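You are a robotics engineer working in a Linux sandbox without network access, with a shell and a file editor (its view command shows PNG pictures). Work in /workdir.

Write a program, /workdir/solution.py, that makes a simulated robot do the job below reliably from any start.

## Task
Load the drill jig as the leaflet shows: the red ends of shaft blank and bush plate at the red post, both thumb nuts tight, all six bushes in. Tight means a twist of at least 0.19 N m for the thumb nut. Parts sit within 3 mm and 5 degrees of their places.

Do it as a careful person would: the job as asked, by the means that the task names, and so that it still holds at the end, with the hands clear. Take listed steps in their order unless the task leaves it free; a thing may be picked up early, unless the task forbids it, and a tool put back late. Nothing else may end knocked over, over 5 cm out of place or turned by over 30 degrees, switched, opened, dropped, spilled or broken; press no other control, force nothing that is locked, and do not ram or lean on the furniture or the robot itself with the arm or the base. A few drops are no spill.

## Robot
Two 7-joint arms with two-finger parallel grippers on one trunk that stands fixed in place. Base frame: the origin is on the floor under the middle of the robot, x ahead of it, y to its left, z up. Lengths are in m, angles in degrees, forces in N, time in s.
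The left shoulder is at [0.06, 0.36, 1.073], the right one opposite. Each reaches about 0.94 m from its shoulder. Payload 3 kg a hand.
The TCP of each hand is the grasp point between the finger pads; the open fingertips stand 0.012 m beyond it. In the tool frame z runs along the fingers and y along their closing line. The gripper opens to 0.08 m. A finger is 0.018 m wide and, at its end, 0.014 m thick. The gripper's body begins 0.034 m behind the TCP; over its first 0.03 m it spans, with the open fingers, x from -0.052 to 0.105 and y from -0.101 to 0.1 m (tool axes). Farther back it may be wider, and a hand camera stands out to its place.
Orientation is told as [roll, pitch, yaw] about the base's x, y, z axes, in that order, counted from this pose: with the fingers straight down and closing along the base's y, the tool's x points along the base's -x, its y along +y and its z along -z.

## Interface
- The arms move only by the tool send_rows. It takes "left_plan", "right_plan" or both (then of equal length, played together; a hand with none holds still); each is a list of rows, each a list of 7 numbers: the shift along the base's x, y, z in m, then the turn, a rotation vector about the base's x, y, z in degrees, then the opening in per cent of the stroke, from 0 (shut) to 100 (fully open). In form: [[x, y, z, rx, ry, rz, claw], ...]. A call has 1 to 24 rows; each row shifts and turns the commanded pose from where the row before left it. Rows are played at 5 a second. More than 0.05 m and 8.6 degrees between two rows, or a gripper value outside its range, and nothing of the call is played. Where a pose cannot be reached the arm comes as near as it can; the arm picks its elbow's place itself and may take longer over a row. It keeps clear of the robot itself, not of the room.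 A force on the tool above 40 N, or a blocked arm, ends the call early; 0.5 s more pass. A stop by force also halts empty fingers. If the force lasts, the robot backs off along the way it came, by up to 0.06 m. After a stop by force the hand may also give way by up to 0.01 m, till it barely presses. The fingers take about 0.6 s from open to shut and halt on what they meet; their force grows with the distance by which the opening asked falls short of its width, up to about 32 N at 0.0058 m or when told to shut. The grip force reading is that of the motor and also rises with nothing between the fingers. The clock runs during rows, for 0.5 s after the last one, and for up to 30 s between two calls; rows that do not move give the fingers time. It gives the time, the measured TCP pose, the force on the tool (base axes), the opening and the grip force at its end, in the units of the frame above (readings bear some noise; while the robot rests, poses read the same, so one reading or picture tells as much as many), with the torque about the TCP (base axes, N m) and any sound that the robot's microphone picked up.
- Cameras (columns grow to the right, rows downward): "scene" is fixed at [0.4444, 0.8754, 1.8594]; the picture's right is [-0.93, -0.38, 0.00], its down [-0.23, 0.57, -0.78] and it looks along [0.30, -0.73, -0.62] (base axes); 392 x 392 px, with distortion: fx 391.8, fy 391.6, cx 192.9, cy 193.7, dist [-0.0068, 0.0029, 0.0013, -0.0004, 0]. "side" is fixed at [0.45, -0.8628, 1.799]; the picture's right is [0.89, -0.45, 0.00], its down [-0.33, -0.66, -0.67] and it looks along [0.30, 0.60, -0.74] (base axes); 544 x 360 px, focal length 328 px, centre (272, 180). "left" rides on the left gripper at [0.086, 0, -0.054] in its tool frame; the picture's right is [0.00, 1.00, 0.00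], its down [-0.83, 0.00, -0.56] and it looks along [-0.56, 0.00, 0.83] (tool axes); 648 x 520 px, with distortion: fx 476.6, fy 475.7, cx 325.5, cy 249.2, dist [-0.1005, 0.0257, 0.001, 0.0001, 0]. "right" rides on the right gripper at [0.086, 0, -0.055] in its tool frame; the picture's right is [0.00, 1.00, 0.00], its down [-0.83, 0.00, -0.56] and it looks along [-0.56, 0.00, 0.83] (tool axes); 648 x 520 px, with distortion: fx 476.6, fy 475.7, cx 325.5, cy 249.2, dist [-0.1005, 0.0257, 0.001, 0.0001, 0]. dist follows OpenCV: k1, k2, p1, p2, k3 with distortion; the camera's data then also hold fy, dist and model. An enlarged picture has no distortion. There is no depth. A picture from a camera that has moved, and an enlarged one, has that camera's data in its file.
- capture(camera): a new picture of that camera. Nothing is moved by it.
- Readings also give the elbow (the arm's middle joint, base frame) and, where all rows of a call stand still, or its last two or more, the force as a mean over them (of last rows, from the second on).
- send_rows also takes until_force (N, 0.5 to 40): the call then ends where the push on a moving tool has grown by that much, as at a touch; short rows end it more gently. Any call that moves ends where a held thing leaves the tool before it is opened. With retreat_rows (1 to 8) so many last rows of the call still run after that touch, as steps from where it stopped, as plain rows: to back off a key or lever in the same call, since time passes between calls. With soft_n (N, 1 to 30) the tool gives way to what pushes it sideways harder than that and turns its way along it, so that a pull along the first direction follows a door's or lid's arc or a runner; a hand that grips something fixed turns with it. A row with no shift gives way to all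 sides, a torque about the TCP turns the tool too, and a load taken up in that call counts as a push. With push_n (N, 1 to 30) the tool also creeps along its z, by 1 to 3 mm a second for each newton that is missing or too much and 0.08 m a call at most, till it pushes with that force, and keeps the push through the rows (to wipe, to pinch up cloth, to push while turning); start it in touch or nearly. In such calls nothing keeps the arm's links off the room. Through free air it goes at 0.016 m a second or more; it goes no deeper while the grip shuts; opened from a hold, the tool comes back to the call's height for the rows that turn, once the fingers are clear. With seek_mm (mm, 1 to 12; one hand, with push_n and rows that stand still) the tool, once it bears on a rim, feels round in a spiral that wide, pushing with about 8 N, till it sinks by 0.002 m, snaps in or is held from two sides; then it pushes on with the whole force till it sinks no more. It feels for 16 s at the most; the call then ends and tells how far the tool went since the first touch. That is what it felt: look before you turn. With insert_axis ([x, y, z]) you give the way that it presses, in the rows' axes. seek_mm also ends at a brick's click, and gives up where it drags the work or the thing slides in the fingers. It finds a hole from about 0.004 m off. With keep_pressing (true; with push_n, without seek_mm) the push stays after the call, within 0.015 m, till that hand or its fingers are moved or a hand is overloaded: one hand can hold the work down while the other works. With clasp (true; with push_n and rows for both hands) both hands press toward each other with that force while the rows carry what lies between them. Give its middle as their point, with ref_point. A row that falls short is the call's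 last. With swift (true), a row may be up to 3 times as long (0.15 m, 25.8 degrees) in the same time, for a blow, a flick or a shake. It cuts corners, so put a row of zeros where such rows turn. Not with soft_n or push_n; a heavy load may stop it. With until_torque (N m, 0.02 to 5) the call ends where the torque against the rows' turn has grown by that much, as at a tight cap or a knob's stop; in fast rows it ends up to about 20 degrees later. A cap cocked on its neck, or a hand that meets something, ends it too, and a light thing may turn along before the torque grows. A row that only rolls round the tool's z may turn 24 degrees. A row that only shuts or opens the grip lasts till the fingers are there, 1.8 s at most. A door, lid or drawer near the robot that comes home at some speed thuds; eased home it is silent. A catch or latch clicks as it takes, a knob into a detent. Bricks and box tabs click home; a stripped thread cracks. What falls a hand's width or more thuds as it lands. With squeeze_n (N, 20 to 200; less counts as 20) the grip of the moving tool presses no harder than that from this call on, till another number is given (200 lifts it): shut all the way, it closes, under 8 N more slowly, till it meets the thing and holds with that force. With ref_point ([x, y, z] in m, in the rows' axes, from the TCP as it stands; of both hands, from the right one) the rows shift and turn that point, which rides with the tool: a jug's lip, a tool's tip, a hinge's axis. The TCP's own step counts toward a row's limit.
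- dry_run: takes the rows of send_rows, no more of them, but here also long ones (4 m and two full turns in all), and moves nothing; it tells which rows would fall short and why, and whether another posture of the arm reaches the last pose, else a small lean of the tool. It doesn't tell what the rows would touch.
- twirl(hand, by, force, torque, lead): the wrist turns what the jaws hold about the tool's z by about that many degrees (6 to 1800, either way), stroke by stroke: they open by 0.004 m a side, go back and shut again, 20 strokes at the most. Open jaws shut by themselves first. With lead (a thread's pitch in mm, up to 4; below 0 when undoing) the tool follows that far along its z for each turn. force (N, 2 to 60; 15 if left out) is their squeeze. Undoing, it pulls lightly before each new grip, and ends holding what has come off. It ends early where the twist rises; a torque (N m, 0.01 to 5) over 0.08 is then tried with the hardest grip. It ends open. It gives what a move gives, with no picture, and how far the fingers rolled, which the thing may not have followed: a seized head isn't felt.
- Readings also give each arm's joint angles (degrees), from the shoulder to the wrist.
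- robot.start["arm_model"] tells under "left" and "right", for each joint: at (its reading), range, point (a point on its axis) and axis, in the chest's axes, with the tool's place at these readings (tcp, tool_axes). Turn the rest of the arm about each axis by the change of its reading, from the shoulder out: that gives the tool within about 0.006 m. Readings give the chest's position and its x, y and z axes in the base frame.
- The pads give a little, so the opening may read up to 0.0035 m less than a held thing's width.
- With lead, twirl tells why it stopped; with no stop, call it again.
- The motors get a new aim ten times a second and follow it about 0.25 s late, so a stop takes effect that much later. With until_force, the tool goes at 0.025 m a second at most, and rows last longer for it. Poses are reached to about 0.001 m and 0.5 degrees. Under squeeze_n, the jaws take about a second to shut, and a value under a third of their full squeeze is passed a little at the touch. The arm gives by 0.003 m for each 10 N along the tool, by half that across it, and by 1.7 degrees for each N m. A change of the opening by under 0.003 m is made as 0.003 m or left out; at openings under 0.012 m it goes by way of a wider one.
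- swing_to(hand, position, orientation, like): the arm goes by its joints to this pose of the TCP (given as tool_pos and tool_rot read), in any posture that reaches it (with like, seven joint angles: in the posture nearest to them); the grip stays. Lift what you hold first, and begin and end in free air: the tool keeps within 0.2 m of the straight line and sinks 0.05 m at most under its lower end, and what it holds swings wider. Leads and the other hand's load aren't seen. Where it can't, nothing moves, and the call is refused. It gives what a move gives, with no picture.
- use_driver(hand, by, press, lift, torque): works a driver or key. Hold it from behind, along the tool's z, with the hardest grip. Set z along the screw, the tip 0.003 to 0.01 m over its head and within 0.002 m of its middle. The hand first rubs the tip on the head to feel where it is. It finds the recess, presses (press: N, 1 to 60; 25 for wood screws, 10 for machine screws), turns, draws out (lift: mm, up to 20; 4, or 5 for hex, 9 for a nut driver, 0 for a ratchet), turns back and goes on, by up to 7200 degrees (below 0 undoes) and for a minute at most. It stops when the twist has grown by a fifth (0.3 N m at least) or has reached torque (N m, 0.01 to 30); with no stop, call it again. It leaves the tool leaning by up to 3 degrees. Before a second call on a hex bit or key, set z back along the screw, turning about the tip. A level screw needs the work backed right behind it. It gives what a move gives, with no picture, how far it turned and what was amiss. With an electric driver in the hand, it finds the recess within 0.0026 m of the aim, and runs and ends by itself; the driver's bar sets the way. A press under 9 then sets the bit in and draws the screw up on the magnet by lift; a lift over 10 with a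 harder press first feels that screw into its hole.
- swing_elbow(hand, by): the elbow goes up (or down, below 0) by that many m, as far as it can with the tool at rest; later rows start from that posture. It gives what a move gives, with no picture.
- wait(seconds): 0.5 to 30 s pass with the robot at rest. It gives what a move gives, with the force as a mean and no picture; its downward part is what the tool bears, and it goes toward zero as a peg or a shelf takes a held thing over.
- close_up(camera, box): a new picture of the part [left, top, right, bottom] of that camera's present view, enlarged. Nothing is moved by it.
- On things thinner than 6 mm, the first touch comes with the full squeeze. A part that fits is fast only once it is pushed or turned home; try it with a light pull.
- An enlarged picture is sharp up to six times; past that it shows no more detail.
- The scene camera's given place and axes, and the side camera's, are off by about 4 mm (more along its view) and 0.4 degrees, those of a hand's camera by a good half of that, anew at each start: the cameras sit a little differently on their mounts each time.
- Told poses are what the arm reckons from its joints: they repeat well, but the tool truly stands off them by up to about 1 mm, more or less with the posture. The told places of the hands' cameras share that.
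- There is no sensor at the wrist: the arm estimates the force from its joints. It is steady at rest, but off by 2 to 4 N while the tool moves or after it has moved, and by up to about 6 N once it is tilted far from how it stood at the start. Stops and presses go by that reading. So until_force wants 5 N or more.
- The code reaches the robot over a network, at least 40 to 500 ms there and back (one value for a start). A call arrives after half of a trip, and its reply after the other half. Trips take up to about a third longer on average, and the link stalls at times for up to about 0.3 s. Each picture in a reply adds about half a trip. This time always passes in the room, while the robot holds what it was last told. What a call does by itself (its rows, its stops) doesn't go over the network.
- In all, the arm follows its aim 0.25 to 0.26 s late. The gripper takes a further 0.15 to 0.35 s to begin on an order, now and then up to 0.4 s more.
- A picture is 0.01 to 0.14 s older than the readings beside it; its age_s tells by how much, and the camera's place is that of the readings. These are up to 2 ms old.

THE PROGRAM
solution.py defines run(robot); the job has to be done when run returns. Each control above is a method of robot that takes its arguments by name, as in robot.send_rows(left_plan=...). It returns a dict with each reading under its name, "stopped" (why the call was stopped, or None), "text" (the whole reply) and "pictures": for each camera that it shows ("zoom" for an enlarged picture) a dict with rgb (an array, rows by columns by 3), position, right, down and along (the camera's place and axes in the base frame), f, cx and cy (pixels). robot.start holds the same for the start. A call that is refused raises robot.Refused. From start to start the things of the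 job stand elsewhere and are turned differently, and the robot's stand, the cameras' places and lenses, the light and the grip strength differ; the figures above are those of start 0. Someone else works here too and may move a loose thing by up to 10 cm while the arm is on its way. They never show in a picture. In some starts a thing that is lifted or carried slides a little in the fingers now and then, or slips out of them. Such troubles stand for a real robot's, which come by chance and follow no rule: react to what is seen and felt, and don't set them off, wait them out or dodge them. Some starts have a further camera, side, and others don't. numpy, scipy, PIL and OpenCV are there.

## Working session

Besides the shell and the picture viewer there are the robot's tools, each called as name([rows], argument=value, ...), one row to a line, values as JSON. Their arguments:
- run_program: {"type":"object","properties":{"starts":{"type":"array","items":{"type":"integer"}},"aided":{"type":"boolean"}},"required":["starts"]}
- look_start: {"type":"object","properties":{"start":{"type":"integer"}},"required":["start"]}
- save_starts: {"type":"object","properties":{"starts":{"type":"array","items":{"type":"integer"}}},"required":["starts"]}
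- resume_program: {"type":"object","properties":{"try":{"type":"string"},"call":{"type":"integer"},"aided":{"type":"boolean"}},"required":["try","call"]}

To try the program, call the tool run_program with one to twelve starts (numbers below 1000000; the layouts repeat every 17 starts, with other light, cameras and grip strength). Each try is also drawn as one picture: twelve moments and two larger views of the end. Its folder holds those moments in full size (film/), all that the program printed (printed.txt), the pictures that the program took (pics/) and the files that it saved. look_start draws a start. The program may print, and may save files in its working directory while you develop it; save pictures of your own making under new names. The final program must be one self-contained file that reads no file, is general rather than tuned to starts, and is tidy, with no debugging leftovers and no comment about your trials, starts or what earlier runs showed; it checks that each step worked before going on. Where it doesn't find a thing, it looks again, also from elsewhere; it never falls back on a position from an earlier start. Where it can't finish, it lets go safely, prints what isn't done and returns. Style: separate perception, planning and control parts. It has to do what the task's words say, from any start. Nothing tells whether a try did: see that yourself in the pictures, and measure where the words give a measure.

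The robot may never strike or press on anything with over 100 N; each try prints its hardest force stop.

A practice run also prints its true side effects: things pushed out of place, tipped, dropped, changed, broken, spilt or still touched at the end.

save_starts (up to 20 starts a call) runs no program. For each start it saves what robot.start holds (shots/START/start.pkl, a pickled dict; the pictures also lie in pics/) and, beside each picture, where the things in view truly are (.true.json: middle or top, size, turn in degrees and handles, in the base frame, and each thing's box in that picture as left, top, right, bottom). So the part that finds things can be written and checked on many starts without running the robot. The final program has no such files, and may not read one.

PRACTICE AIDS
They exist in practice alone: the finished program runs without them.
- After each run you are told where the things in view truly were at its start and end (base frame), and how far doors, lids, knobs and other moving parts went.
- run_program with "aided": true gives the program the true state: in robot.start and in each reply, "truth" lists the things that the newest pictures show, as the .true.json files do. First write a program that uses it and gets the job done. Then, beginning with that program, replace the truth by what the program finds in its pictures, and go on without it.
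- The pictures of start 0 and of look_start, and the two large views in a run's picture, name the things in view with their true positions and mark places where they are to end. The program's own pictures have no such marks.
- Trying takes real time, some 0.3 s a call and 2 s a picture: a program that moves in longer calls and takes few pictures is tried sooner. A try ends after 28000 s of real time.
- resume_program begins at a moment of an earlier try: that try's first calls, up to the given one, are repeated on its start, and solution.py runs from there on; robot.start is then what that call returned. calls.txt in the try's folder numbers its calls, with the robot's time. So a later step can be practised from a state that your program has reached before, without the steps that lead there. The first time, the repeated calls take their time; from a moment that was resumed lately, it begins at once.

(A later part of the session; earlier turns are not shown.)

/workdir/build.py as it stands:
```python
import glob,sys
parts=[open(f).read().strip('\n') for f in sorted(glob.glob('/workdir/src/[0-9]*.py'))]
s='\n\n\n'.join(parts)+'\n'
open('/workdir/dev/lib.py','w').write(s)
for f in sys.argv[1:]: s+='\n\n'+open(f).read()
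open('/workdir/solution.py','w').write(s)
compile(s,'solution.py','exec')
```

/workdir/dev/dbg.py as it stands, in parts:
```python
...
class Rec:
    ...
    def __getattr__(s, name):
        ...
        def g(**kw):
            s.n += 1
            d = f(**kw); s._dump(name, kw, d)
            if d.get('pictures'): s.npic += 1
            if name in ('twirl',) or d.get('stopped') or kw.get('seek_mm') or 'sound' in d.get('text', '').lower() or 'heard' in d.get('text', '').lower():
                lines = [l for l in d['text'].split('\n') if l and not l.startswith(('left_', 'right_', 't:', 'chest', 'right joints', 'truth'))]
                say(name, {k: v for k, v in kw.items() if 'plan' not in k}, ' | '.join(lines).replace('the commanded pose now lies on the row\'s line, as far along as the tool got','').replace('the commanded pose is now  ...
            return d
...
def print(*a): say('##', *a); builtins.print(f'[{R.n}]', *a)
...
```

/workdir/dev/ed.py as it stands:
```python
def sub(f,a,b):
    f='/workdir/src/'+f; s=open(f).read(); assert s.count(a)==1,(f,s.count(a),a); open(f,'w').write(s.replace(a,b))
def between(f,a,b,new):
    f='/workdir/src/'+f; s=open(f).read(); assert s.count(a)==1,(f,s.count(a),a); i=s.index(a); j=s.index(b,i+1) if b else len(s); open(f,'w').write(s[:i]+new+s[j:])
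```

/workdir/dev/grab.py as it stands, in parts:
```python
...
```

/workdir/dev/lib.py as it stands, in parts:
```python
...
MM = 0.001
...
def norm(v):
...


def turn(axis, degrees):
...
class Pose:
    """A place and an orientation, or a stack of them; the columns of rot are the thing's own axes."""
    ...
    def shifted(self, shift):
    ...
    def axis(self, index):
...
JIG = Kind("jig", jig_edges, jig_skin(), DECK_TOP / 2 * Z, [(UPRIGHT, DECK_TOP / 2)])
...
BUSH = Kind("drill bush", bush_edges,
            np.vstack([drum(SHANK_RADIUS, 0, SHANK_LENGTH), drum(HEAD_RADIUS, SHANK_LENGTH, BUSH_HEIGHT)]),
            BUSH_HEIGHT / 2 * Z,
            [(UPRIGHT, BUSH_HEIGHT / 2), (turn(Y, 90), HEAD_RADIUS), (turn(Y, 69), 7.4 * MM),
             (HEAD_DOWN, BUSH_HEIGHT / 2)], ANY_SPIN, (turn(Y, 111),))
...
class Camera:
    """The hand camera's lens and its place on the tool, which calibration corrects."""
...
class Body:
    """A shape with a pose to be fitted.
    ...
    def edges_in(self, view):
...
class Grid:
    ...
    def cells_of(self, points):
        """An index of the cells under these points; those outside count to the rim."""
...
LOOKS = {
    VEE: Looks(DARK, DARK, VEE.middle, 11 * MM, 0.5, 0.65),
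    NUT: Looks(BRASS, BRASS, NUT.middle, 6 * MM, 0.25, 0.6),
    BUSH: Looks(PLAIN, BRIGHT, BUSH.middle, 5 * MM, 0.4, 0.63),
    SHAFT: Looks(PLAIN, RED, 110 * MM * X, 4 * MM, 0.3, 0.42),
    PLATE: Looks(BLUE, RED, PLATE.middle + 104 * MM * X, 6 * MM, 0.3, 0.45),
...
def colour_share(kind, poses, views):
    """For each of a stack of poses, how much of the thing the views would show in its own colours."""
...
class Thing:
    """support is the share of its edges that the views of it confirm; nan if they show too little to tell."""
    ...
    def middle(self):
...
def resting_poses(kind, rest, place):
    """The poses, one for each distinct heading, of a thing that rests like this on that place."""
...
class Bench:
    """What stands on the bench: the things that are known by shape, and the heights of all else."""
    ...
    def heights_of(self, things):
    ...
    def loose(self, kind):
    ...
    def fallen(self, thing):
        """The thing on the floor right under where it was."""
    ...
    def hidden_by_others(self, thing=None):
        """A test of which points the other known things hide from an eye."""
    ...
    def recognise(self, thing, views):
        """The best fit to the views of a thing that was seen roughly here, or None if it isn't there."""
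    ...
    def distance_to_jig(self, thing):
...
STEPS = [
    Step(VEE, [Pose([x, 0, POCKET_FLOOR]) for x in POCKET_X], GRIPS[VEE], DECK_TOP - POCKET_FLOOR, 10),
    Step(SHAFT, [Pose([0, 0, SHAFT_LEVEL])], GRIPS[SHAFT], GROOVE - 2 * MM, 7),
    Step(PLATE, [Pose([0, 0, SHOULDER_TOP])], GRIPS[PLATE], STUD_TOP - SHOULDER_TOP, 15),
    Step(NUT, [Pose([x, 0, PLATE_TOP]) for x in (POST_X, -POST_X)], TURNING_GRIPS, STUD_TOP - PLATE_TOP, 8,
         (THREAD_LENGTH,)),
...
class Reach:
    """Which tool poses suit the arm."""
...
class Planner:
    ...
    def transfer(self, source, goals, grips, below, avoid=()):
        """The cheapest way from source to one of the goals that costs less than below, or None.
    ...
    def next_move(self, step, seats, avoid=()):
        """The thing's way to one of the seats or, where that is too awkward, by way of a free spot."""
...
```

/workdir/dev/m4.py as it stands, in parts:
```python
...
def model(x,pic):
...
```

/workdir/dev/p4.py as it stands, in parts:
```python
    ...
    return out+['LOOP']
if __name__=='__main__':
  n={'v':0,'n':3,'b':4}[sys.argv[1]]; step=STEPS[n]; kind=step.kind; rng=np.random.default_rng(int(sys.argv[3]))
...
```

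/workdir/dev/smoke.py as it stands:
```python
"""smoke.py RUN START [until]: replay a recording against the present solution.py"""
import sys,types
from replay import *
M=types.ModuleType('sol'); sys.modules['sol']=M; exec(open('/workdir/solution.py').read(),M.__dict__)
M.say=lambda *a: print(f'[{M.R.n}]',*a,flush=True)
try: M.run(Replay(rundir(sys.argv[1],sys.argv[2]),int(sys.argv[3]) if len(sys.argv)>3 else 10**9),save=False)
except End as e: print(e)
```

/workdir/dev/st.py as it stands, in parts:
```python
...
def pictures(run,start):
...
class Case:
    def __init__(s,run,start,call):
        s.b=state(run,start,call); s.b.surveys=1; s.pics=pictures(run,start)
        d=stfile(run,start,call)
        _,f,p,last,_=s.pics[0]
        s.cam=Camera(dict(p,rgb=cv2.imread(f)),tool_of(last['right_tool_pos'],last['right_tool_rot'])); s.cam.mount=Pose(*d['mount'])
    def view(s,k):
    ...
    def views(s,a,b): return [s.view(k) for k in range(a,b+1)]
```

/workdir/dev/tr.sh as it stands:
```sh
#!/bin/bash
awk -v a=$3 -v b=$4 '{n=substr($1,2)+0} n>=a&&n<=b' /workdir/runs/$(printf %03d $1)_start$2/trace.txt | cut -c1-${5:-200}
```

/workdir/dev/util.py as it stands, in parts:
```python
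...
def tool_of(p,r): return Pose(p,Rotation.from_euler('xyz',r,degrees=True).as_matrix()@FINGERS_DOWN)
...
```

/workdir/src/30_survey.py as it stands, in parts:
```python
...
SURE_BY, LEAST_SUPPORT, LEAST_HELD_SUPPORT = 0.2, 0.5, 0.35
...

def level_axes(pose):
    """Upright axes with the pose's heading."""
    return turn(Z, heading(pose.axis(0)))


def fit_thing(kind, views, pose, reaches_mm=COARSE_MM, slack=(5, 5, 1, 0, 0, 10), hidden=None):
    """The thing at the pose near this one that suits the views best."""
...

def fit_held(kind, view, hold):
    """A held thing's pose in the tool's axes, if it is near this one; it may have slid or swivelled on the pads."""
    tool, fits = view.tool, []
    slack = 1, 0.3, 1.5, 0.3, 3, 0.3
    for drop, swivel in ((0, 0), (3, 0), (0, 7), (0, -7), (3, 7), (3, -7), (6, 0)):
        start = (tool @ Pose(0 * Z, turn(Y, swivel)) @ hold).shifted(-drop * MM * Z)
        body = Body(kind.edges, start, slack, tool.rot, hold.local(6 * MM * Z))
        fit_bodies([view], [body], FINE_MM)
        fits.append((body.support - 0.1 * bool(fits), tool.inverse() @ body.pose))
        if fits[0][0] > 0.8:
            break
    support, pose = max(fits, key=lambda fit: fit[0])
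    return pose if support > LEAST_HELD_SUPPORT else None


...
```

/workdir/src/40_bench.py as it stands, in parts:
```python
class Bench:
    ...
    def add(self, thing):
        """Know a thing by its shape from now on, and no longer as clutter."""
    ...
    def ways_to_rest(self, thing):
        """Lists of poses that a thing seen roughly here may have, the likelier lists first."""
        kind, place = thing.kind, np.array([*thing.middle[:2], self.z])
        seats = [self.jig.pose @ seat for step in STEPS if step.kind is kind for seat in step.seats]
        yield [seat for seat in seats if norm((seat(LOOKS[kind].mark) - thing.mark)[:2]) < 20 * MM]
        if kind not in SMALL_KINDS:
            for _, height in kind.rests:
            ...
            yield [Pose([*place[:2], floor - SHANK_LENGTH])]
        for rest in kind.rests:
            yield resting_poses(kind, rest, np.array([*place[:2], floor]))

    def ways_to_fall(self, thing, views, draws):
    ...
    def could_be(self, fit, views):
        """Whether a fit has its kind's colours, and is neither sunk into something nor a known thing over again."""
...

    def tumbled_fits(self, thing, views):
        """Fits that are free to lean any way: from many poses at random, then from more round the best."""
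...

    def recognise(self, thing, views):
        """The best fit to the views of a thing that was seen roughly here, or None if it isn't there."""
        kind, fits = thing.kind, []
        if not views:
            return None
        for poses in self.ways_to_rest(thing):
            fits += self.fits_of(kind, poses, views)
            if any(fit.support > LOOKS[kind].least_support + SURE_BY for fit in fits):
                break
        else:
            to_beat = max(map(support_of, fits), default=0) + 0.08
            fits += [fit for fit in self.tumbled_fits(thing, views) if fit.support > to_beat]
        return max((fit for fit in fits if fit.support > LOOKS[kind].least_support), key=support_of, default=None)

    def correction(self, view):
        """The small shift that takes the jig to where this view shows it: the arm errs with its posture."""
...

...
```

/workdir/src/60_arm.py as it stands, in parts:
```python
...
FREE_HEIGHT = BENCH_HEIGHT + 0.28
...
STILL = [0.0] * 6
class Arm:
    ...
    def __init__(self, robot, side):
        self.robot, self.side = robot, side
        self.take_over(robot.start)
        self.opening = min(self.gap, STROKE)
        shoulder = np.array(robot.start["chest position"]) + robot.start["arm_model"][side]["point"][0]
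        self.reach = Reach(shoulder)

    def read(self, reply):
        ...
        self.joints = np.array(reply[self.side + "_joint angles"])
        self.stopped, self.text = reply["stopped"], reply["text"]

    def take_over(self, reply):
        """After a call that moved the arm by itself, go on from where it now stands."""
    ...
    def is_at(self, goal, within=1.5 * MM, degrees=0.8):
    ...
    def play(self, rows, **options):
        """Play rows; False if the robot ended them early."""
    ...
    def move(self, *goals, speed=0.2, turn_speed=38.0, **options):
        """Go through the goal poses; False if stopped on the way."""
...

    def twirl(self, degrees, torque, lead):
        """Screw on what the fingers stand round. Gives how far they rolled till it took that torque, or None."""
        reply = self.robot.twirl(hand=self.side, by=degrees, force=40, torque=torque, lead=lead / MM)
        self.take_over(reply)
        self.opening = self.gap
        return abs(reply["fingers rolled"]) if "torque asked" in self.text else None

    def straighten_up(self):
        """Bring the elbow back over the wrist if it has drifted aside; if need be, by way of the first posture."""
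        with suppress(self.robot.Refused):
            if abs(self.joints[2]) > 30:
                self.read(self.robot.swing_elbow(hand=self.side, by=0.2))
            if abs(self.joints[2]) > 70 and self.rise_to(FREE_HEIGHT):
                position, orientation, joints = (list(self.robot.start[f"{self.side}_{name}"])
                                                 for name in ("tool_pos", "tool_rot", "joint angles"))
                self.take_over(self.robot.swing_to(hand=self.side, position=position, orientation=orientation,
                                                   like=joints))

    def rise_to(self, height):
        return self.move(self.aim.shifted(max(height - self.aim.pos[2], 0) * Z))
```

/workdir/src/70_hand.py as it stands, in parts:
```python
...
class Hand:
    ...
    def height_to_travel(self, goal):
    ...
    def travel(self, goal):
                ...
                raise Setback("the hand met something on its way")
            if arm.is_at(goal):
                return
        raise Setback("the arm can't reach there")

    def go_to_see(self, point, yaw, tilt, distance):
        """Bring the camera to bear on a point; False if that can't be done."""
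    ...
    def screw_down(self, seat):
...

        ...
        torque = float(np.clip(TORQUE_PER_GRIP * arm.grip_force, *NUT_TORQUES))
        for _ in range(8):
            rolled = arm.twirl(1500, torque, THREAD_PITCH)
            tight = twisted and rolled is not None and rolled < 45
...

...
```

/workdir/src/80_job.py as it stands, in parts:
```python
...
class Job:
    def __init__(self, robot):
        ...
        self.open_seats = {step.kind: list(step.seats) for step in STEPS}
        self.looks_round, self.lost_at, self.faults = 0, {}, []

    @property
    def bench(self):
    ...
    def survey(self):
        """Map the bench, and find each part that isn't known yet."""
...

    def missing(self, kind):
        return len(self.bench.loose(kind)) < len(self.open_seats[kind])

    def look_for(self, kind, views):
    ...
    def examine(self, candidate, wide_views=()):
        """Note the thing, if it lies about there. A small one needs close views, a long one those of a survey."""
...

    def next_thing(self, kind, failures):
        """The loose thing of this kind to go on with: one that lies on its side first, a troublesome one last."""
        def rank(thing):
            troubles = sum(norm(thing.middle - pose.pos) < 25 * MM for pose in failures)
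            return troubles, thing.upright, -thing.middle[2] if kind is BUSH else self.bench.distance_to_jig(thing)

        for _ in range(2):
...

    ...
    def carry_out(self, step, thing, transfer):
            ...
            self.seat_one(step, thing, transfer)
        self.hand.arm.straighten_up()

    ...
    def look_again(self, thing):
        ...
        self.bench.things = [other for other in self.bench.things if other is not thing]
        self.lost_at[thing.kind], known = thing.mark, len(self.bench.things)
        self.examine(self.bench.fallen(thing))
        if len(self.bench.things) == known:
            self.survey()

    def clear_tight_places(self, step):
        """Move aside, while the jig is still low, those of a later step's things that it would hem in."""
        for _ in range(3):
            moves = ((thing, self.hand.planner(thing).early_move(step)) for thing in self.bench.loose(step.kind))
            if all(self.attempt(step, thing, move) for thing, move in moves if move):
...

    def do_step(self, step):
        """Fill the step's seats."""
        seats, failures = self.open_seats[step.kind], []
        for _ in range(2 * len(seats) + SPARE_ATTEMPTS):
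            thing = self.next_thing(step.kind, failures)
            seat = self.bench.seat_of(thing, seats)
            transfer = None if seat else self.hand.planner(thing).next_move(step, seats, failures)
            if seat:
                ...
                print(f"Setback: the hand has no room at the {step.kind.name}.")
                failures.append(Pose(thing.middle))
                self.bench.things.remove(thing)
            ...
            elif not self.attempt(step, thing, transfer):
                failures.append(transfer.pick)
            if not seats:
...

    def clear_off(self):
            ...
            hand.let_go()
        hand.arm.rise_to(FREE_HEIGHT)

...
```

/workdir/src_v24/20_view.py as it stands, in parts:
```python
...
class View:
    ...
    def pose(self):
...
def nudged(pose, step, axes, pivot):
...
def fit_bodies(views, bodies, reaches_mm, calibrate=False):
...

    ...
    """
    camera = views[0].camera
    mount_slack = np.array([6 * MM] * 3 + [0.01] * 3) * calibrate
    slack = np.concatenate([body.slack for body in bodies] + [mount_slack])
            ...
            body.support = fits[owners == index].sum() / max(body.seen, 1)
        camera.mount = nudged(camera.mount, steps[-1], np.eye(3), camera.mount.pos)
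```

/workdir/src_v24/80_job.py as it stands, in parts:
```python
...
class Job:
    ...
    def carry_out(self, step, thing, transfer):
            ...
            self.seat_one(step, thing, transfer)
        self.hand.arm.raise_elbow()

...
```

```bash
cd /workdir/dev; python3 - <<'E'
from ed import *
between('60_arm.py','    def twirl(self, degrees, torque, lead):',None,'''    def twirl(self, degrees, torque, lead):
        """Screw on what the fingers stand round. Gives how far they rolled till it took that torque, or None."""
        reply = self.robot.twirl(hand=self.side, by=degrees, force=40, torque=torque, lead=lead / MM)
        self.take_over(reply)
        self.opening = self.gap
        self.unwind()
        return abs(reply["fingers rolled"]) if "torque asked" in reply["text"] else None

    def unwind(self):
        """Turn the last joint back from the ends of its range."""
        low, high = self.model["range"][-1]
        back = np.clip(self.joints[-1], low + 40, high - 40) - self.joints[-1]
        if back:
            self.play([[0, 0, 0, *(back / 6 * self.pose.axis(2))]] * 6 + [STILL])
            self.aim = self.pose

    def rise_clear(self):
        return self.move(self.aim.shifted(max(FREE_HEIGHT - self.aim.pos[2], 0) * Z))

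    def start_afresh(self):
        """Go up, and back to the posture that the arm began in."""
        position, orientation, joints = (list(self.robot.start[f"{self.side}_{name}"])
                                         for name in ("tool_pos", "tool_rot", "joint angles"))
        with suppress(self.robot.Refused):
            if self.rise_clear():
                self.take_over(self.robot.swing_to(hand=self.side, position=position, orientation=orientation,
                                                   like=joints))

    def raise_elbow(self):
        """Bring the elbow back over the wrist if it has drifted aside."""
        if abs(self.joints[2]) > 30:
            with suppress(self.robot.Refused):
                self.read(self.robot.swing_elbow(hand=self.side, by=0.2))
        if abs(self.joints[2]) > 70:
            self.start_afresh()
''')
sub('60_arm.py','''        self.robot, self.side = robot, side
''','''        self.robot, self.side, self.model = robot, side, robot.start["arm_model"][side]
''')
sub('60_arm.py','''        shoulder = np.array(robot.start["chest position"]) + robot.start["arm_model"][side]["point"][0]
        self.reach = Reach(shoulder)
''','''        self.reach = Reach(np.add(robot.start["chest position"], self.model["point"][0]))
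''')
sub('60_arm.py','''        self.stopped, self.text = reply["stopped"], reply["text"]
''','''        self.stopped = reply["stopped"]
''')
sub('80_job.py','hand.arm.rise_to(FREE_HEIGHT)','hand.arm.rise_clear()')
sub('80_job.py','        self.hand.arm.straighten_up()','        self.hand.arm.raise_elbow()')
sub('80_job.py','        hand.arm.straighten_up()','        hand.arm.raise_elbow()')
sub('70_hand.py','''        for _ in range(3):
            height = self.height_to_travel(goal)''','''        for tries in range(4):
            height = self.height_to_travel(goal)''')
sub('70_hand.py','''            if arm.is_at(goal):
                return
''','''            if arm.is_at(goal):
                return
            if tries == 0 and not arm.is_at(goal, 10 * MM, 5):
                arm.start_afresh()
''')
sub('70_hand.py','for _ in range(8):\n            rolled','for _ in range(12):\n            rolled')
sub('20_view.py','''    camera = views[0].camera
    mount_slack''','''    mount_slack''')
sub('20_view.py','''        camera.mount = nudged(camera.mount, steps[-1], np.eye(3), camera.mount.pos)''','''        camera = views[0].camera
        camera.mount = nudged(camera.mount, steps[-1], np.eye(3), camera.mount.pos)''')
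sub('40_bench.py','''        for rest in kind.rests:
            yield resting_poses(kind, rest, np.array([*place[:2], floor]))
''','''        poses = [pose for rest in kind.rests for pose in resting_poses(kind, rest, np.array([*place[:2], floor]))]
        yield [pose for pose in poses if abs(pose.rot[2, 2]) > 0.99]
        yield [pose for pose in poses if abs(pose.rot[2, 2]) <= 0.99]
''')
E
grep -n "\.text" ../src/*.py; sleep 420; ls cases | wc -l; cat g1.txt g2.txt | grep -v Setback
```

```text
62
25 48 IndexError('list index out of range')
25 41 End('diverged at 229: send_rows vs close_up')
```

```bash
cd /workdir/dev; cat > ev.py <<'E'
"""ev.py [pattern…]: run the present recognise on saved cases"""
from st import *
import glob,functools,time
@functools.lru_cache(2)
def pics_of(run,start): return pictures(run,start)
def load(f):
    run,start,call=map(int,f.split('/')[-1][:-4].split('_')); d=pickle.load(open(f,'rb'))
    c=Case.__new__(Case); c.pics=pics_of(run,start)
    _,ff,p,last,_=c.pics[0]
    c.cam=Camera(dict(p,rgb=cv2.imread(ff)),tool_of(last['right_tool_pos'],last['right_tool_rot'])); c.cam.mount=Pose(*d['mount'])
    b=Bench(Thing(JIG,Pose(*d['jig']),1,seated=True),d['z']); b.clutter=d['clutter'].astype(np.float32); b.area=d['area']; b.surveys=d['surveys']
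    b.things+=[Thing(KINDS[n],Pose(p,r),1,s) for n,p,r,s in d['things']]
    kind=KINDS[d['kind']]
    return b,Thing(kind,Pose(*d['guess'])),[c.view(k) for k in d['pics']],d['result'] and Thing(kind,Pose(*d['result'][:2]),d['result'][2]),d['truth']
def judge(th,truth):
    if th is None: return 'None'
    c=[t for t in truth if t['name']==th.kind.name and 'centre' in t]
    t=min(c,key=lambda t:norm(t['centre']-th.middle)) if c else None
    e=norm(t['centre']-th.middle)*1000 if t else 999
    ok=t is not None and e<4 and abs(np.cos(np.radians(t['tilt']))-th.pose.rot[2,2])<0.15
    return f"{'ok ' if ok else 'BAD'} up{th.pose.rot[2,2]:.2f} s{th.support:.2f} e{e:.0f} t{t and t['tilt']}"
def seen(b,th,views):
    a=Body(th.kind.edges,th.pose,(1,)*6,hidden=b.hidden_by_others()); n=sum(len(a.edges_in(v)[0]) for v in views)
    a.hidden=None; m=sum(len(a.edges_in(v)[0]) for v in views)
    pts=th.pose(th.kind.skin); sunk=b.z+b.heights_of(b.things)[b.grid.cells_of(pts)]-pts[:,2]
    return f'seen {n}/{m} sunk {(sunk>2*MM).mean():.2f}'
def files(pats): return sorted((f for p in pats or ['*'] for f in glob.glob(f'cases/{p}.pkl')),key=lambda f:tuple(map(int,f[6:-4].split('_'))))
if __name__=='__main__':
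    for f in files(sys.argv[1:]):
        b,guess,views,old,truth=load(f); new=b.recognise(guess,views)
        a,c=judge(old,truth),judge(new,truth)
        if a[:3]!=c[:3] or c[:3]=='BAD': print(f[6:-4],guess.kind.name,a,'=>',c,new and seen(b,new,views),flush=True)
E
cd ..; python3 build.py dev/dbg.py; cd dev; sleep 500; ls cases | wc -l; cat g1.txt g2.txt | grep -v Setback
```

```text
121
25 48 IndexError('list index out of range')
25 41 End('diverged at 229: send_rows vs close_up')
[719] The jig is loaded.
```

```bash
cd /workdir/dev; sleep 570; ls cases | wc -l; cat g1.txt g2.txt | grep -v Setback; ls cases | cut -d_ -f1,2 | uniq -c
```

```text
178
25 48 IndexError('list index out of range')
25 41 End('diverged at 229: send_rows vs close_up')
[719] The jig is loaded.
[777] The jig is loaded.
     27 24_44
     21 24_48
     13 25_41
     21 25_48
     70 25_50
     26 25_51
```

```bash
cd /workdir/dev; sleep 420; cat g1.txt g2.txt | grep -v Setback; cat > t42.py <<'E'
from ev import *
rows=[]
for f in files([]):
    b,guess,views,old,truth=load(f)
    if old: rows.append((seen(b,old,views),f[6:-4],guess.kind.name,judge(old,truth)))
for r in sorted(rows,key=lambda r:int(r[0].split()[1].split('/')[0]))[:32]: print(*r)
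print()
for r in sorted(rows,key=lambda r:-float(r[0].split()[-1]))[:14]: print(*r)
E
python3 t42.py
```

```text
25 48 IndexError('list index out of range')
25 41 End('diverged at 229: send_rows vs close_up')
[719] The jig is loaded.
[777] The jig is loaded.
[762] The jig is loaded.
seen 14/169 sunk 0.95 25_50_1377 drill bush BAD up0.00 s0.94 e153 t0
seen 24/161 sunk 0.91 25_50_1364 drill bush BAD up0.36 s0.92 e153 t0
seen 73/156 sunk 0.46 25_50_1312 drill bush BAD up0.07 s0.87 e86 t0
seen 105/157 sunk 0.13 25_48_114 drill bush ok  up-0.03 s0.75 e4 t90
seen 107/107 sunk 0.00 25_51_253 thumb nut BAD up0.98 s0.65 e3 t180
seen 112/112 sunk 0.00 24_44_53 drill bush ok  up1.00 s0.88 e1 t0
seen 112/112 sunk 0.00 24_44_61 drill bush ok  up1.00 s0.86 e0 t0
seen 112/112 sunk 0.00 24_44_65 drill bush ok  up1.00 s0.88 e0 t0
seen 112/112 sunk 0.00 24_44_69 drill bush ok  up1.00 s0.89 e1 t0
seen 112/112 sunk 0.00 24_44_73 drill bush ok  up1.00 s0.88 e1 t0
seen 112/112 sunk 0.00 24_48_51 drill bush ok  up1.00 s0.96 e2 t0
seen 112/112 sunk 0.00 24_48_55 drill bush ok  up1.00 s0.92 e1 t0
seen 112/112 sunk 0.00 24_48_59 drill bush ok  up1.00 s0.96 e2 t0
seen 112/112 sunk 0.00 24_48_63 drill bush ok  up1.00 s0.99 e2 t0
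seen 112/112 sunk 0.00 25_41_56 drill bush ok  up1.00 s0.91 e1 t0
seen 112/112 sunk 0.00 25_41_61 drill bush ok  up1.00 s0.90 e0 t0
seen 112/112 sunk 0.00 25_41_68 drill bush ok  up1.00 s0.91 e1 t0
seen 112/112 sunk 0.00 25_41_73 drill bush ok  up1.00 s0.94 e1 t0
seen 112/112 sunk 0.00 25_41_77 drill bush ok  up1.00 s0.97 e1 t0
seen 112/112 sunk 0.00 25_41_81 drill bush ok  up1.00 s0.82 e1 t0
seen 112/112 sunk 0.00 25_48_52 drill bush ok  up1.00 s0.92 e2 t0
seen 112/112 sunk 0.00 25_48_56 drill bush ok  up1.00 s0.95 e2 t0
seen 112/112 sunk 0.00 25_48_60 drill bush ok  up1.00 s0.99 e2 t0
seen 112/112 sunk 0.00 25_48_64 drill bush ok  up1.00 s0.99 e2 t0
seen 112/112 sunk 0.00 25_50_56 drill bush ok  up1.00 s0.89 e1 t0
seen 112/112 sunk 0.00 25_50_60 drill bush ok  up1.00 s0.92 e1 t0
seen 112/112 sunk 0.00 25_50_64 drill bush ok  up1.00 s0.88 e1 t0
seen 112/112 sunk 0.00 25_50_79 drill bush ok  up1.00 s0.87 e2 t0
seen 112/112 sunk 0.00 25_50_1093 drill bush ok  up1.00 s0.90 e1 t0
seen 112/112 sunk 0.00 25_51_51 drill bush ok  up1.00 s0.88 e1 t0
seen 112/112 sunk 0.00 25_51_59 drill bush ok  up1.00 s0.80 e1 t0
seen 112/112 sunk 0.22 25_51_63 drill bush ok  up1.00 s0.79 e0 t0

seen 14/169 sunk 0.95 25_50_1377 drill bush BAD up0.00 s0.94 e153 t0
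seen 24/161 sunk 0.91 25_50_1364 drill bush BAD up0.36 s0.92 e153 t0
seen 73/156 sunk 0.46 25_50_1312 drill bush BAD up0.07 s0.87 e86 t0
seen 112/112 sunk 0.22 25_51_63 drill bush ok  up1.00 s0.79 e0 t0
seen 128/128 sunk 0.21 25_51_55 drill bush ok  up0.99 s0.88 e1 t0
seen 105/157 sunk 0.13 25_48_114 drill bush ok  up-0.03 s0.75 e4 t90
seen 146/146 sunk 0.10 25_48_267 thumb nut BAD up1.00 s0.86 e4 t180
seen 124/154 sunk 0.07 25_48_118 drill bush ok  up-0.03 s0.96 e2 t90
seen 140/140 sunk 0.02 25_48_263 thumb nut BAD up0.98 s0.88 e2 t180
seen 221/221 sunk 0.01 25_50_212 vee block ok  up-0.01 s0.92 e1 t90
seen 222/222 sunk 0.01 25_50_290 vee block ok  up-0.00 s0.95 e2 t90
seen 264/264 sunk 0.01 25_50_329 vee block ok  up0.00 s0.92 e1 t90
seen 158/158 sunk 0.01 25_50_799 thumb nut ok  up0.56 s0.96 e1 t56
seen 278/278 sunk 0.00 24_44_36 vee block ok  up1.00 s0.96 e0 t0
```

```bash
cd /workdir/dev; python3 - <<'E'
from ed import *
between('40_bench.py','    def could_be(self, fit, views):','    def fits_of','''    def could_be(self, fit, views):
        """Whether a fit has its kind's colours, and is neither sunk into something nor a known thing over again."""
        kind, points = fit.kind, fit.pose(fit.kind.skin)
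        depths = self.z + self.heights_of(self.things)[self.grid.cells_of(points)] - points[:, 2]
        return (all(norm(other.middle - fit.middle) > 12 * MM for other in self.things if other.kind is kind)
                and points[:, 2].min() > self.z - 3 * MM and (depths > 2 * MM).mean() < 0.4
                and colour_share(kind, fit.pose[None], views)[0] > LOOKS[kind].least_share)

''')
E
grep -n "heights_of" ../src/*.py | cut -c1-170; cat g2.txt | grep -v Setback; ls cases | cut -d_ -f1,2 | uniq -c
```

```text
../src/40_bench.py:13:    def heights_of(self, things):
../src/40_bench.py:21:        return np.maximum(self.clutter, self.heights_of(t for t in self.things if t is not without))
../src/40_bench.py:24:        return grown(self.heights_of(things), margin) > 0
../src/40_bench.py:55:        floors = self.heights_of(thing for thing in self.things if thing.kind in (JIG, RACK, STAND, PLATE))
../src/40_bench.py:65:        tops = self.z + self.heights_of(other for other in self.things if other is not thing)
../src/40_bench.py:74:        stand = grown(self.heights_of(thing for thing in self.things if thing.kind is STAND), 8 * MM)
../src/40_bench.py:82:        known = self.heights_of(self.things)
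../src/40_bench.py:118:        sunk = self.z + self.heights_of(self.things)[self.grid.cells_of(points)] - points[..., 2]
../src/40_bench.py:126:        depths = self.z + self.heights_of(self.things)[self.grid.cells_of(points)] - points[:, 2]
     27 24_44
     29 24_48
     13 25_41
     21 25_48
     96 25_50
     26 25_51
```

```bash
cd /workdir/dev; python3 - <<'E'
from ed import *
sub('80_job.py','''        self.looks_round, self.lost_at, self.faults = 0, {}, []
''','''        self.looks_round, self.lost_at, self.failures, self.faults = 0, {}, [], []
''')
sub('80_job.py','''    def missing(self, kind):
        return len(self.bench.loose(kind)) < len(self.open_seats[kind])
''','''    def troubles(self, thing):
        """How many attempts of this step have failed where the thing is."""
        return sum(norm(thing.middle - pose.pos) < 25 * MM for pose in self.failures)

    def missing(self, kind):
        """Whether too few things of this kind are known. One that keeps failing may be something else."""
        return sum(self.troubles(thing) < 3 for thing in self.bench.loose(kind)) < len(self.open_seats[kind])
''')
sub('80_job.py','''    def next_thing(self, kind, failures):''','''    def next_thing(self, kind):''')
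sub('80_job.py','''            troubles = sum(norm(thing.middle - pose.pos) < 25 * MM for pose in failures)
            return troubles, thing.upright, -thing.middle[2] if kind is BUSH else self.bench.distance_to_jig(thing)
''','''            place = -thing.middle[2] if kind is BUSH else self.bench.distance_to_jig(thing)
            return self.troubles(thing), thing.upright, place
''')
sub('80_job.py','''        self.lost_at[thing.kind], known = thing.mark, len(self.bench.things)
        self.examine(self.bench.fallen(thing))
        if len(self.bench.things) == known:
            self.survey()
''','''        self.lost_at[thing.kind] = thing.mark
        self.examine(self.bench.fallen(thing))
        if self.missing(thing.kind):
            self.survey()
''')
sub('80_job.py','''        seats, failures = self.open_seats[step.kind], []
''','''        seats, self.failures = self.open_seats[step.kind], []
''')
sub('80_job.py','self.next_thing(step.kind, failures)','self.next_thing(step.kind)')
sub('80_job.py','next_move(step, seats, failures)','next_move(step, seats, self.failures)')
sub('80_job.py','                failures.append(Pose(thing.middle))','                self.failures.append(Pose(thing.middle))')
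sub('80_job.py','                failures.append(transfer.pick)','                self.failures.append(transfer.pick)')
E
cd ..; python3 build.py dev/dbg.py; python3 dev/lint.py; cd dev;  timeout 570 python3 ev.py '25_48_*' '25_51_2*' '25_50_13*' '25_50_1[5-9]??'
```

```text
undefined []
unused []
long []
25_48_263 thumb nut BAD up0.98 s0.88 e2 t180 => BAD up0.98 s0.88 e2 t180 seen 140/140 sunk 0.02
25_48_267 thumb nut BAD up1.00 s0.86 e4 t180 => ok  up-1.00 s0.87 e1 t180 seen 212/212 sunk 0.00
25_50_1312 drill bush BAD up0.07 s0.87 e86 t0 => BAD up0.09 s0.66 e87 t0 seen 98/156 sunk 0.38
25_50_1364 drill bush BAD up0.36 s0.92 e153 t0 => None None
25_50_1377 drill bush BAD up0.00 s0.94 e153 t0 => None None
25_51_253 thumb nut BAD up0.98 s0.65 e3 t180 => BAD up0.98 s0.65 e3 t180 seen 107/107 sunk 0.00
```

```bash
cd /workdir/dev; python3 - <<'E'
from ed import *
between('40_bench.py','    def could_be(self, fit, views):','    def tumbled_fits','''    def credit(self, fit, views):
        """A fit's support, less something if it is sunk into the bench or hangs in the air.

        It has none if the colours are wrong, or if it is inside a known thing or is that thing over again.
        """
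        kind, points = fit.kind, fit.pose(fit.kind.skin)
        depths = self.z + self.heights_of(self.things)[self.grid.cells_of(points)] - points[:, 2]
        sunk, hanging = (self.z - points[:, 2].min()) / MM, -depths.max() / MM
        if (any(norm(other.middle - fit.middle) < 12 * MM for other in self.things if other.kind is kind)
                or sunk > 3 or (depths > 2 * MM).mean() > 0.35
                or colour_share(kind, fit.pose[None], views)[0] < LOOKS[kind].least_share):
            return 0.0
        return fit.support - 0.05 * np.clip(max(sunk, hanging) - 1.2, 0, 2.5)

    def fits_of(self, kind, poses, views, **options):
        hidden = self.hidden_by_others()
        fits = [fit_thing(kind, views, pose, hidden=hidden, **options) for pose in poses]
        fits = [Thing(kind, fit.pose, self.credit(fit, views)) for fit in fits if fit.support > 0.2]
        return [fit for fit in fits if fit.support > 0.2]

    def resting_fits(self, thing, views):
        """Fits of the ways to rest, as far as they have to be tried."""
        fits = []
        for poses in self.ways_to_rest(thing):
            fits += self.fits_of(thing.kind, poses, views)
            if any(map(is_sure, fits)):
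                break
        return fits

''')
between('40_bench.py','    def recognise(self, thing, views):','    def correction','''    def recognise(self, thing, views):
        """The best fit to the views of a thing that was seen roughly here, or None if it isn't there."""
        if not views:
            return None
        fits = self.resting_fits(thing, views)
        if not any(map(is_sure, fits)):
            for tumbled in self.tumbled_fits(thing, views)[:1]:
                fits += self.resting_fits(tumbled, views)
                if all(tumbled.support > fit.support + 0.08 for fit in fits):
                    fits.append(tumbled)
        best = max(fits, key=support_of, default=None)
        return best if best and best.support > LOOKS[thing.kind].least_support else None

''')
sub('30_survey.py','''def level_axes(pose):''','''def is_sure(thing):
    return thing.support > LOOKS[thing.kind].least_support + SURE_BY


def level_axes(pose):''')
E
cd ..; python3 build.py dev/dbg.py; python3 dev/lint.py; cd dev; cat g2.txt | grep -v Setback; ls cases | cut -d_ -f1,2 | uniq -c;  timeout 570 python3 ev.py '25_48_*' '25_51_2*' '25_50_13*' '25_50_1[6-9]??' '24_48_301'
```

```text
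undefined []
unused []
long []
     27 24_44
     29 24_48
     13 25_41
     21 25_48
    116 25_50
     26 25_51
25_48_263 thumb nut BAD up0.98 s0.88 e2 t180 => ok  up-1.00 s0.85 e1 t180 seen 218/218 sunk 0.00
25_48_267 thumb nut BAD up1.00 s0.86 e4 t180 => ok  up-1.00 s0.87 e1 t180 seen 212/212 sunk 0.00
25_50_1312 drill bush BAD up0.07 s0.87 e86 t0 => None None
25_50_1364 drill bush BAD up0.36 s0.92 e153 t0 => None None
25_50_1377 drill bush BAD up0.00 s0.94 e153 t0 => None None
25_50_1618 drill bush BAD up0.00 s0.69 e81 t0 => BAD up0.00 s0.71 e81 t0 seen 73/153 sunk 0.32
25_50_1642 drill bush BAD up0.00 s0.67 e81 t0 => BAD up0.00 s0.67 e81 t0 seen 73/152 sunk 0.31
25_51_253 thumb nut BAD up0.98 s0.65 e3 t180 => None None
```

```bash
cd /workdir/dev; python3 - <<'E'
from ed import *
sub('40_bench.py','''        fits = [Thing(kind, fit.pose, self.credit(fit, views)) for fit in fits if fit.support > 0.2]
''','''        fits = [Thing(kind, fit.pose, self.credit(fit, views) * min(share_in_sight(fit, views, hidden) / 0.6, 1))
                for fit in fits if fit.support > 0.2]
''')
sub('30_survey.py','''def fit_held(kind, view, hold):''','''def share_in_sight(thing, views, hidden):
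    """How much of what the views could show of a thing's edges isn't hidden by others."""
    bodies = [Body(thing.kind.edges, thing.pose, np.zeros(6), hidden=test) for test in (hidden, None)]
    in_sight, in_view = (sum(len(body.edges_in(view)[0]) for view in views) for body in bodies)
    return in_sight / max(in_view, 1)


def fit_held(kind, view, hold):''')
E
cd ..; python3 build.py dev/dbg.py; python3 dev/lint.py; cd dev; cat > t43.py <<'E'
from ev import *
b,guess,views,old,truth=load('cases/25_48_52.pkl'); b.things=[b.jig]
for step in STEPS:
    for seat in step.seats[:2]:
        for lift,tilt in ((0,0),(2,10)):
            th=Thing(step.kind,(b.jig.pose@seat@Pose(lift*MM*Z,turn(X,tilt))))
            pts=th.pose(th.kind.skin); d=b.z+b.heights_of(b.things)[b.grid.cells_of(pts)]-pts[:,2]
            print(th.kind.name,lift,'%.2f'%(d>2*MM).mean(),'hang %.1f'%(-d.max()*1000))
    b.things+=[Thing(step.kind,b.jig.pose@seat) for seat in step.seats]
E
python3 t43.py; cat g2.txt | grep -v Setback; ps aux | grep grab | head -3
```

```text
undefined []
unused []
long []
vee block 0 0.25 hang -6.0
vee block 2 0.19 hang -7.1
vee block 0 0.25 hang -6.0
vee block 2 0.19 hang -7.1
shaft blank 0 0.01 hang -9.7
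shaft blank 2 0.01 hang -7.9
bush plate 0 0.01 hang -25.0
bush plate 2 0.01 hang -23.8
thumb nut 0 0.09 hang -13.0
thumb nut 2 0.09 hang -11.9
thumb nut 0 0.09 hang -13.0
thumb nut 2 0.09 hang -11.8
drill bush 0 0.22 hang -10.0
drill bush 2 0.19 hang -8.8
drill bush 0 0.22 hang -10.0
drill bush 2 0.19 hang -8.8
agent     8712  0.0  0.0   4320  2620 ?        S    23:23   0:00 grep grab
```

```bash
cd /workdir/dev; pkill -f "grab.py 25 50"; sleep 1; pkill -f "grab.py 24 50"; sleep 1; pkill -f "grab.py 24 51"; sleep 1; pgrep -fa grab; (python3 ev.py '24_*' '25_41_*' '25_51_*' '25_48_*' > e1.txt 2>&1; echo done >> e1.txt) & (python3 ev.py '25_50_*' > e2.txt 2>&1; echo done >> e2.txt) & wait; cat e1.txt e2.txt
```

```text
Still running in the background as job /tmp/bash_jobs.1000/145b1b5a2d16 (pid 8727).
```

```bash
cd /workdir/dev; cat e1.txt e2.txt
```

```text
24_44_90 vee block BAD up-1.00 s0.84 e1 t0 => ok  up1.00 s0.95 e0 t0 seen 314/314 sunk 0.00
25_48_263 thumb nut BAD up0.98 s0.88 e2 t180 => ok  up-1.00 s0.85 e1 t180 seen 218/218 sunk 0.00
25_48_267 thumb nut BAD up1.00 s0.86 e4 t180 => ok  up-1.00 s0.87 e1 t180 seen 212/212 sunk 0.00
25_51_253 thumb nut BAD up0.98 s0.65 e3 t180 => None None
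done
25_50_666 thumb nut None => ok  up-1.00 s0.86 e1 t180 seen 192/192 sunk 0.00
25_50_1312 drill bush BAD up0.07 s0.87 e86 t0 => None None
25_50_1364 drill bush BAD up0.36 s0.92 e153 t0 => None None
25_50_1377 drill bush BAD up0.00 s0.94 e153 t0 => None None
```

```bash
cd /workdir/dev; sleep 200; cat e2.txt; cat drop.py
```

```text
25_50_666 thumb nut None => ok  up-1.00 s0.86 e1 t180 seen 192/192 sunk 0.00
25_50_1312 drill bush BAD up0.07 s0.87 e86 t0 => None None
25_50_1364 drill bush BAD up0.36 s0.92 e153 t0 => None None
25_50_1377 drill bush BAD up0.00 s0.94 e153 t0 => None None
25_50_1598 drill bush BAD up0.02 s0.68 e84 t0 => None None
25_50_1618 drill bush BAD up0.00 s0.69 e81 t0 => None None
25_50_1642 drill bush BAD up0.00 s0.67 e81 t0 => None None
25_50_1664 drill bush BAD up0.00 s0.65 e81 t0 => None None
25_50_1689 drill bush BAD up0.00 s0.69 e81 t0 => None None
25_50_1710 drill bush BAD up0.00 s0.66 e81 t0 => None None
25_50_1733 drill bush BAD up0.00 s0.64 e81 t0 => None None
25_50_1752 drill bush BAD up0.00 s0.64 e81 t0 => None None
25_50_1776 drill bush BAD up0.00 s0.68 e81 t0 => None None
done
import random
DROP_P = {VEE: 0.6, SHAFT: 0.6, PLATE: 0.6, NUT: 0.4, BUSH: 0.25}
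DROP_MOST = {VEE: 3, SHAFT: 2, PLATE: 2, NUT: 2, BUSH: 3}
class D: left = None; rnd = None; done = {}
_take = Hand.take
def take(s, thing, transfer):
    D.rnd = D.rnd or random.Random(int(abs(s.arm.pose.pos[0]) * 1e7) + DROP_SEED)
    k = thing.kind
    D.left = D.rnd.randint(7, 26) if D.rnd.random() < DROP_P[k] and D.done.get(k, 0) < DROP_MOST[k] else None
    return _take(s, thing, transfer)
Hand.take = take
_play = Arm.play
def play(s, rows, **o):
    load = s.side == 'right' and JOB.hand.load
    if not load or D.left is None or 'push_n' in o or s.opening > 0: return _play(s, rows, **o)
    if D.left >= len(rows): D.left -= len(rows); return _play(s, rows, **o)
    k, D.left = D.left, None
    while k > 20:
        _play(s, rows[:10], **o); rows, k = rows[10:], k - 10
    rows = (list(rows) + [STILL] * 3)[:k + 3]; wide = min(100, 100 * (load.gap + 5 * MM) / STROKE)
    s.read(s.robot.send_rows(right_plan=[[*map(float, r), 0.0 if i < k else wide] for i, r in enumerate(rows)], **o))
    s.read(s.robot.send_rows(right_plan=[STILL + [wide]] * 3 + [[0, 0, 0.012, 0, 0, 0, wide]] * 3 + [STILL + [0.0]] * 4))
    D.done[load.thing.kind] = D.done.get(load.thing.kind, 0) + 1
    s.aim = s.pose; s.stopped = 'drop'
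    say('DROP', load.thing.kind.name, (s.pose @ load.hold)(load.thing.kind.middle) * 1000, f'gap {s.gap*1000:.1f}')
    return False
Arm.play = play
DROP_SEED = 1
```

```bash
cd /workdir; python3 build.py dev/dbg.py dev/tumble.py; cd dev; timeout 300 python3 smoke.py 25 48 120 2>&1 | tail -5 | cut -c1-200
```

```text
[87] take gap 14.7 hold [-8.8 -0.  10. ] [-0.  89.9 -0. ] joints [ -1.4  21.5  27.7 130.8 -19.6  31.2 -51.7] 
[92] set_down [ 600.3 -570.7  802.7] [ 60. -69.   0.] 
[97] recognise drill bush guess [ 595.6 -578.8  806.2] -> drill bush [ 595.3 -579.   806.8] up 0.36 s0.87 err [ 0.3  1.  -0.2] tilt 69 yaw 160.0 col 0.78 
[97] PLAN drill bush [ 621.8 -104.1  805.6] up 0.00 s0.77 err [-0.2  0.9 -2.4] tilt 90 yaw 179.0 :: c19.5 g7.2 sw7 firm 0 seat None room4 sh0 pick [91.  3. -2.] place [-60.   3.  -2.] tool [-8.9  8.1]
diverged at 99: send_rows vs close_up
```

```bash
cd /workdir/dev; ./tr.sh 25 48 30 112 200 | grep "locate\|bush\|Setback" | cut -c1-190; timeout 300 python3 smoke.py 25 48 100 2>&1 | grep "recognise drill" | cut -c1-200
```

```text
[32 p15 46s] locate_jig [ 621.6 -278.8  798.8] [-89.9   0.    0. ] mount [ 0.1  1.3 -1.8] (8s)
[40 p19 74s] recognise bush plate guess [ 540.3 -382.7  804.8] -> bush plate [ 537.6 -279.   804.8] up 1.00 s0.90 err [-0.4  1.  -1.2] tilt 0 yaw -88.0 col 0.56 
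[52 p25 107s] recognise drill bush guess [451.6  -0.8 808.8] -> drill bush [450.5   0.2 809.3] up 1.00 s0.92 err [-1.5  1.2 -0.7] tilt 0 yaw 65.0 col 0.77 
[56 p27 112s] recognise drill bush guess [575.6  19.2 808.8] -> drill bush [575.9  18.7 809.2] up 1.00 s0.95 err [-1.1  0.7 -0.8] tilt 0 yaw 141.0 col 0.76 
[60 p29 119s] recognise drill bush guess [655.6  29.2 808.8] -> drill bush [656.8  30.  808.9] up 1.00 s0.99 err [-1.2  1.  -1.1] tilt 0 yaw 35.0 col 0.78 
[64 p31 125s] recognise drill bush guess [659.6 -14.8 808.8] -> drill bush [659.4 -15.4 809.3] up 1.00 s0.99 err [-1.6  1.6 -0.7] tilt 0 yaw 109.0 col 0.78 
[68 p33 130s] recognise drill bush guess [ 531.6 -114.8  808.8] -> drill bush [ 531.5 -113.8  806.8] up 0.00 s0.88 err [-0.5  1.2 -1.2] tilt 90 yaw -177.0 col 0.88 
[72 p35 139s] recognise drill bush guess [519.6  65.2 806.8] -> None err [-57.4  47.2  -3.2] tilt 0 yaw 141.0 (18s)
[76 p37 162s] recognise drill bush guess [619.6 -98.8 812.8] -> drill bush [ 621.8 -103.5  805.4] up 0.10 s0.85 err [-0.2  1.5 -2.6] tilt 90 yaw 179.0 col 0.85 (17s)
[76 p37 162s] PLAN drill bush [ 531.5 -113.8  806.8] up 0.00 s0.88 err [-0.5  1.2 -1.2] tilt 90 yaw -177.0 :: c10.9 g5.1 sw0 firm 1 seat None room4 sh0 pick [94.  0.  0.] place [60. 21.  0.]
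[78 p38 196s] again 1 drill bush [ 531.3 -113.9  807.1] up 0.00 s0.93 err [-0.7  1.1 -0.9] tilt 90 yaw -177.0
[97 p41 229s] recognise drill bush guess [ 595.6 -578.8  806.2] -> drill bush [ 595.3 -579.   806.8] up 0.36 s0.87 err [ 0.3  1.  -0.2] tilt 69 yaw 160.0 col 0.78 
[97 p41 229s] PLAN drill bush [ 621.8 -103.5  805.4] up 0.10 s0.85 err [-0.2  1.5 -2.6] tilt 90 yaw 179.0 :: c20.2 g6.7 sw4 firm 0 seat None room4 sh0 pick [92.  3. -2.] place [-30.   9.  -0
[99 p42 263s] again 1 drill bush [ 621.  -103.2  805.4] up 0.10 s1.00 err [-1.   1.8 -2.6] tilt 90 yaw 179.0
[109 p43 279s] ## Setback: the drill bush slipped out of the fingers.
[52] recognise drill bush guess [451.6  -0.8 808.8] -> drill bush [450.5   0.2 809.3] up 1.00 s0.92 err [-1.5  1.2 -0.7] tilt 0 yaw 65.0 col 0.77 
[56] recognise drill bush guess [575.6  19.2 808.8] -> drill bush [575.9  18.7 809.2] up 1.00 s0.95 err [-1.1  0.7 -0.8] tilt 0 yaw 141.0 col 0.76 
[60] recognise drill bush guess [655.6  29.2 808.8] -> drill bush [656.8  30.  808.9] up 1.00 s0.99 err [-1.2  1.  -1.1] tilt 0 yaw 35.0 col 0.78 
[64] recognise drill bush guess [659.6 -14.8 808.8] -> drill bush [659.4 -15.4 809.3] up 1.00 s0.99 err [-1.6  1.6 -0.7] tilt 0 yaw 109.0 col 0.78 
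[68] recognise drill bush guess [ 531.6 -114.8  808.8] -> drill bush [ 531.5 -113.8  806.8] up 0.00 s0.88 err [-0.5  1.2 -1.2] tilt 90 yaw -177.0 col 0.88 
[72] recognise drill bush guess [519.6  65.2 806.8] -> None err [-57.4  47.2  -3.2] tilt 0 yaw 141.0 (20s)
[76] recognise drill bush guess [619.6 -98.8 812.8] -> drill bush [ 621.8 -104.1  805.6] up 0.00 s0.77 err [-0.2  0.9 -2.4] tilt 90 yaw 179.0 col 0.87 (19s)
[97] recognise drill bush guess [ 595.6 -578.8  806.2] -> drill bush [ 595.3 -579.   806.8] up 0.36 s0.87 err [ 0.3  1.  -0.2] tilt 69 yaw 160.0 col 0.78 
```

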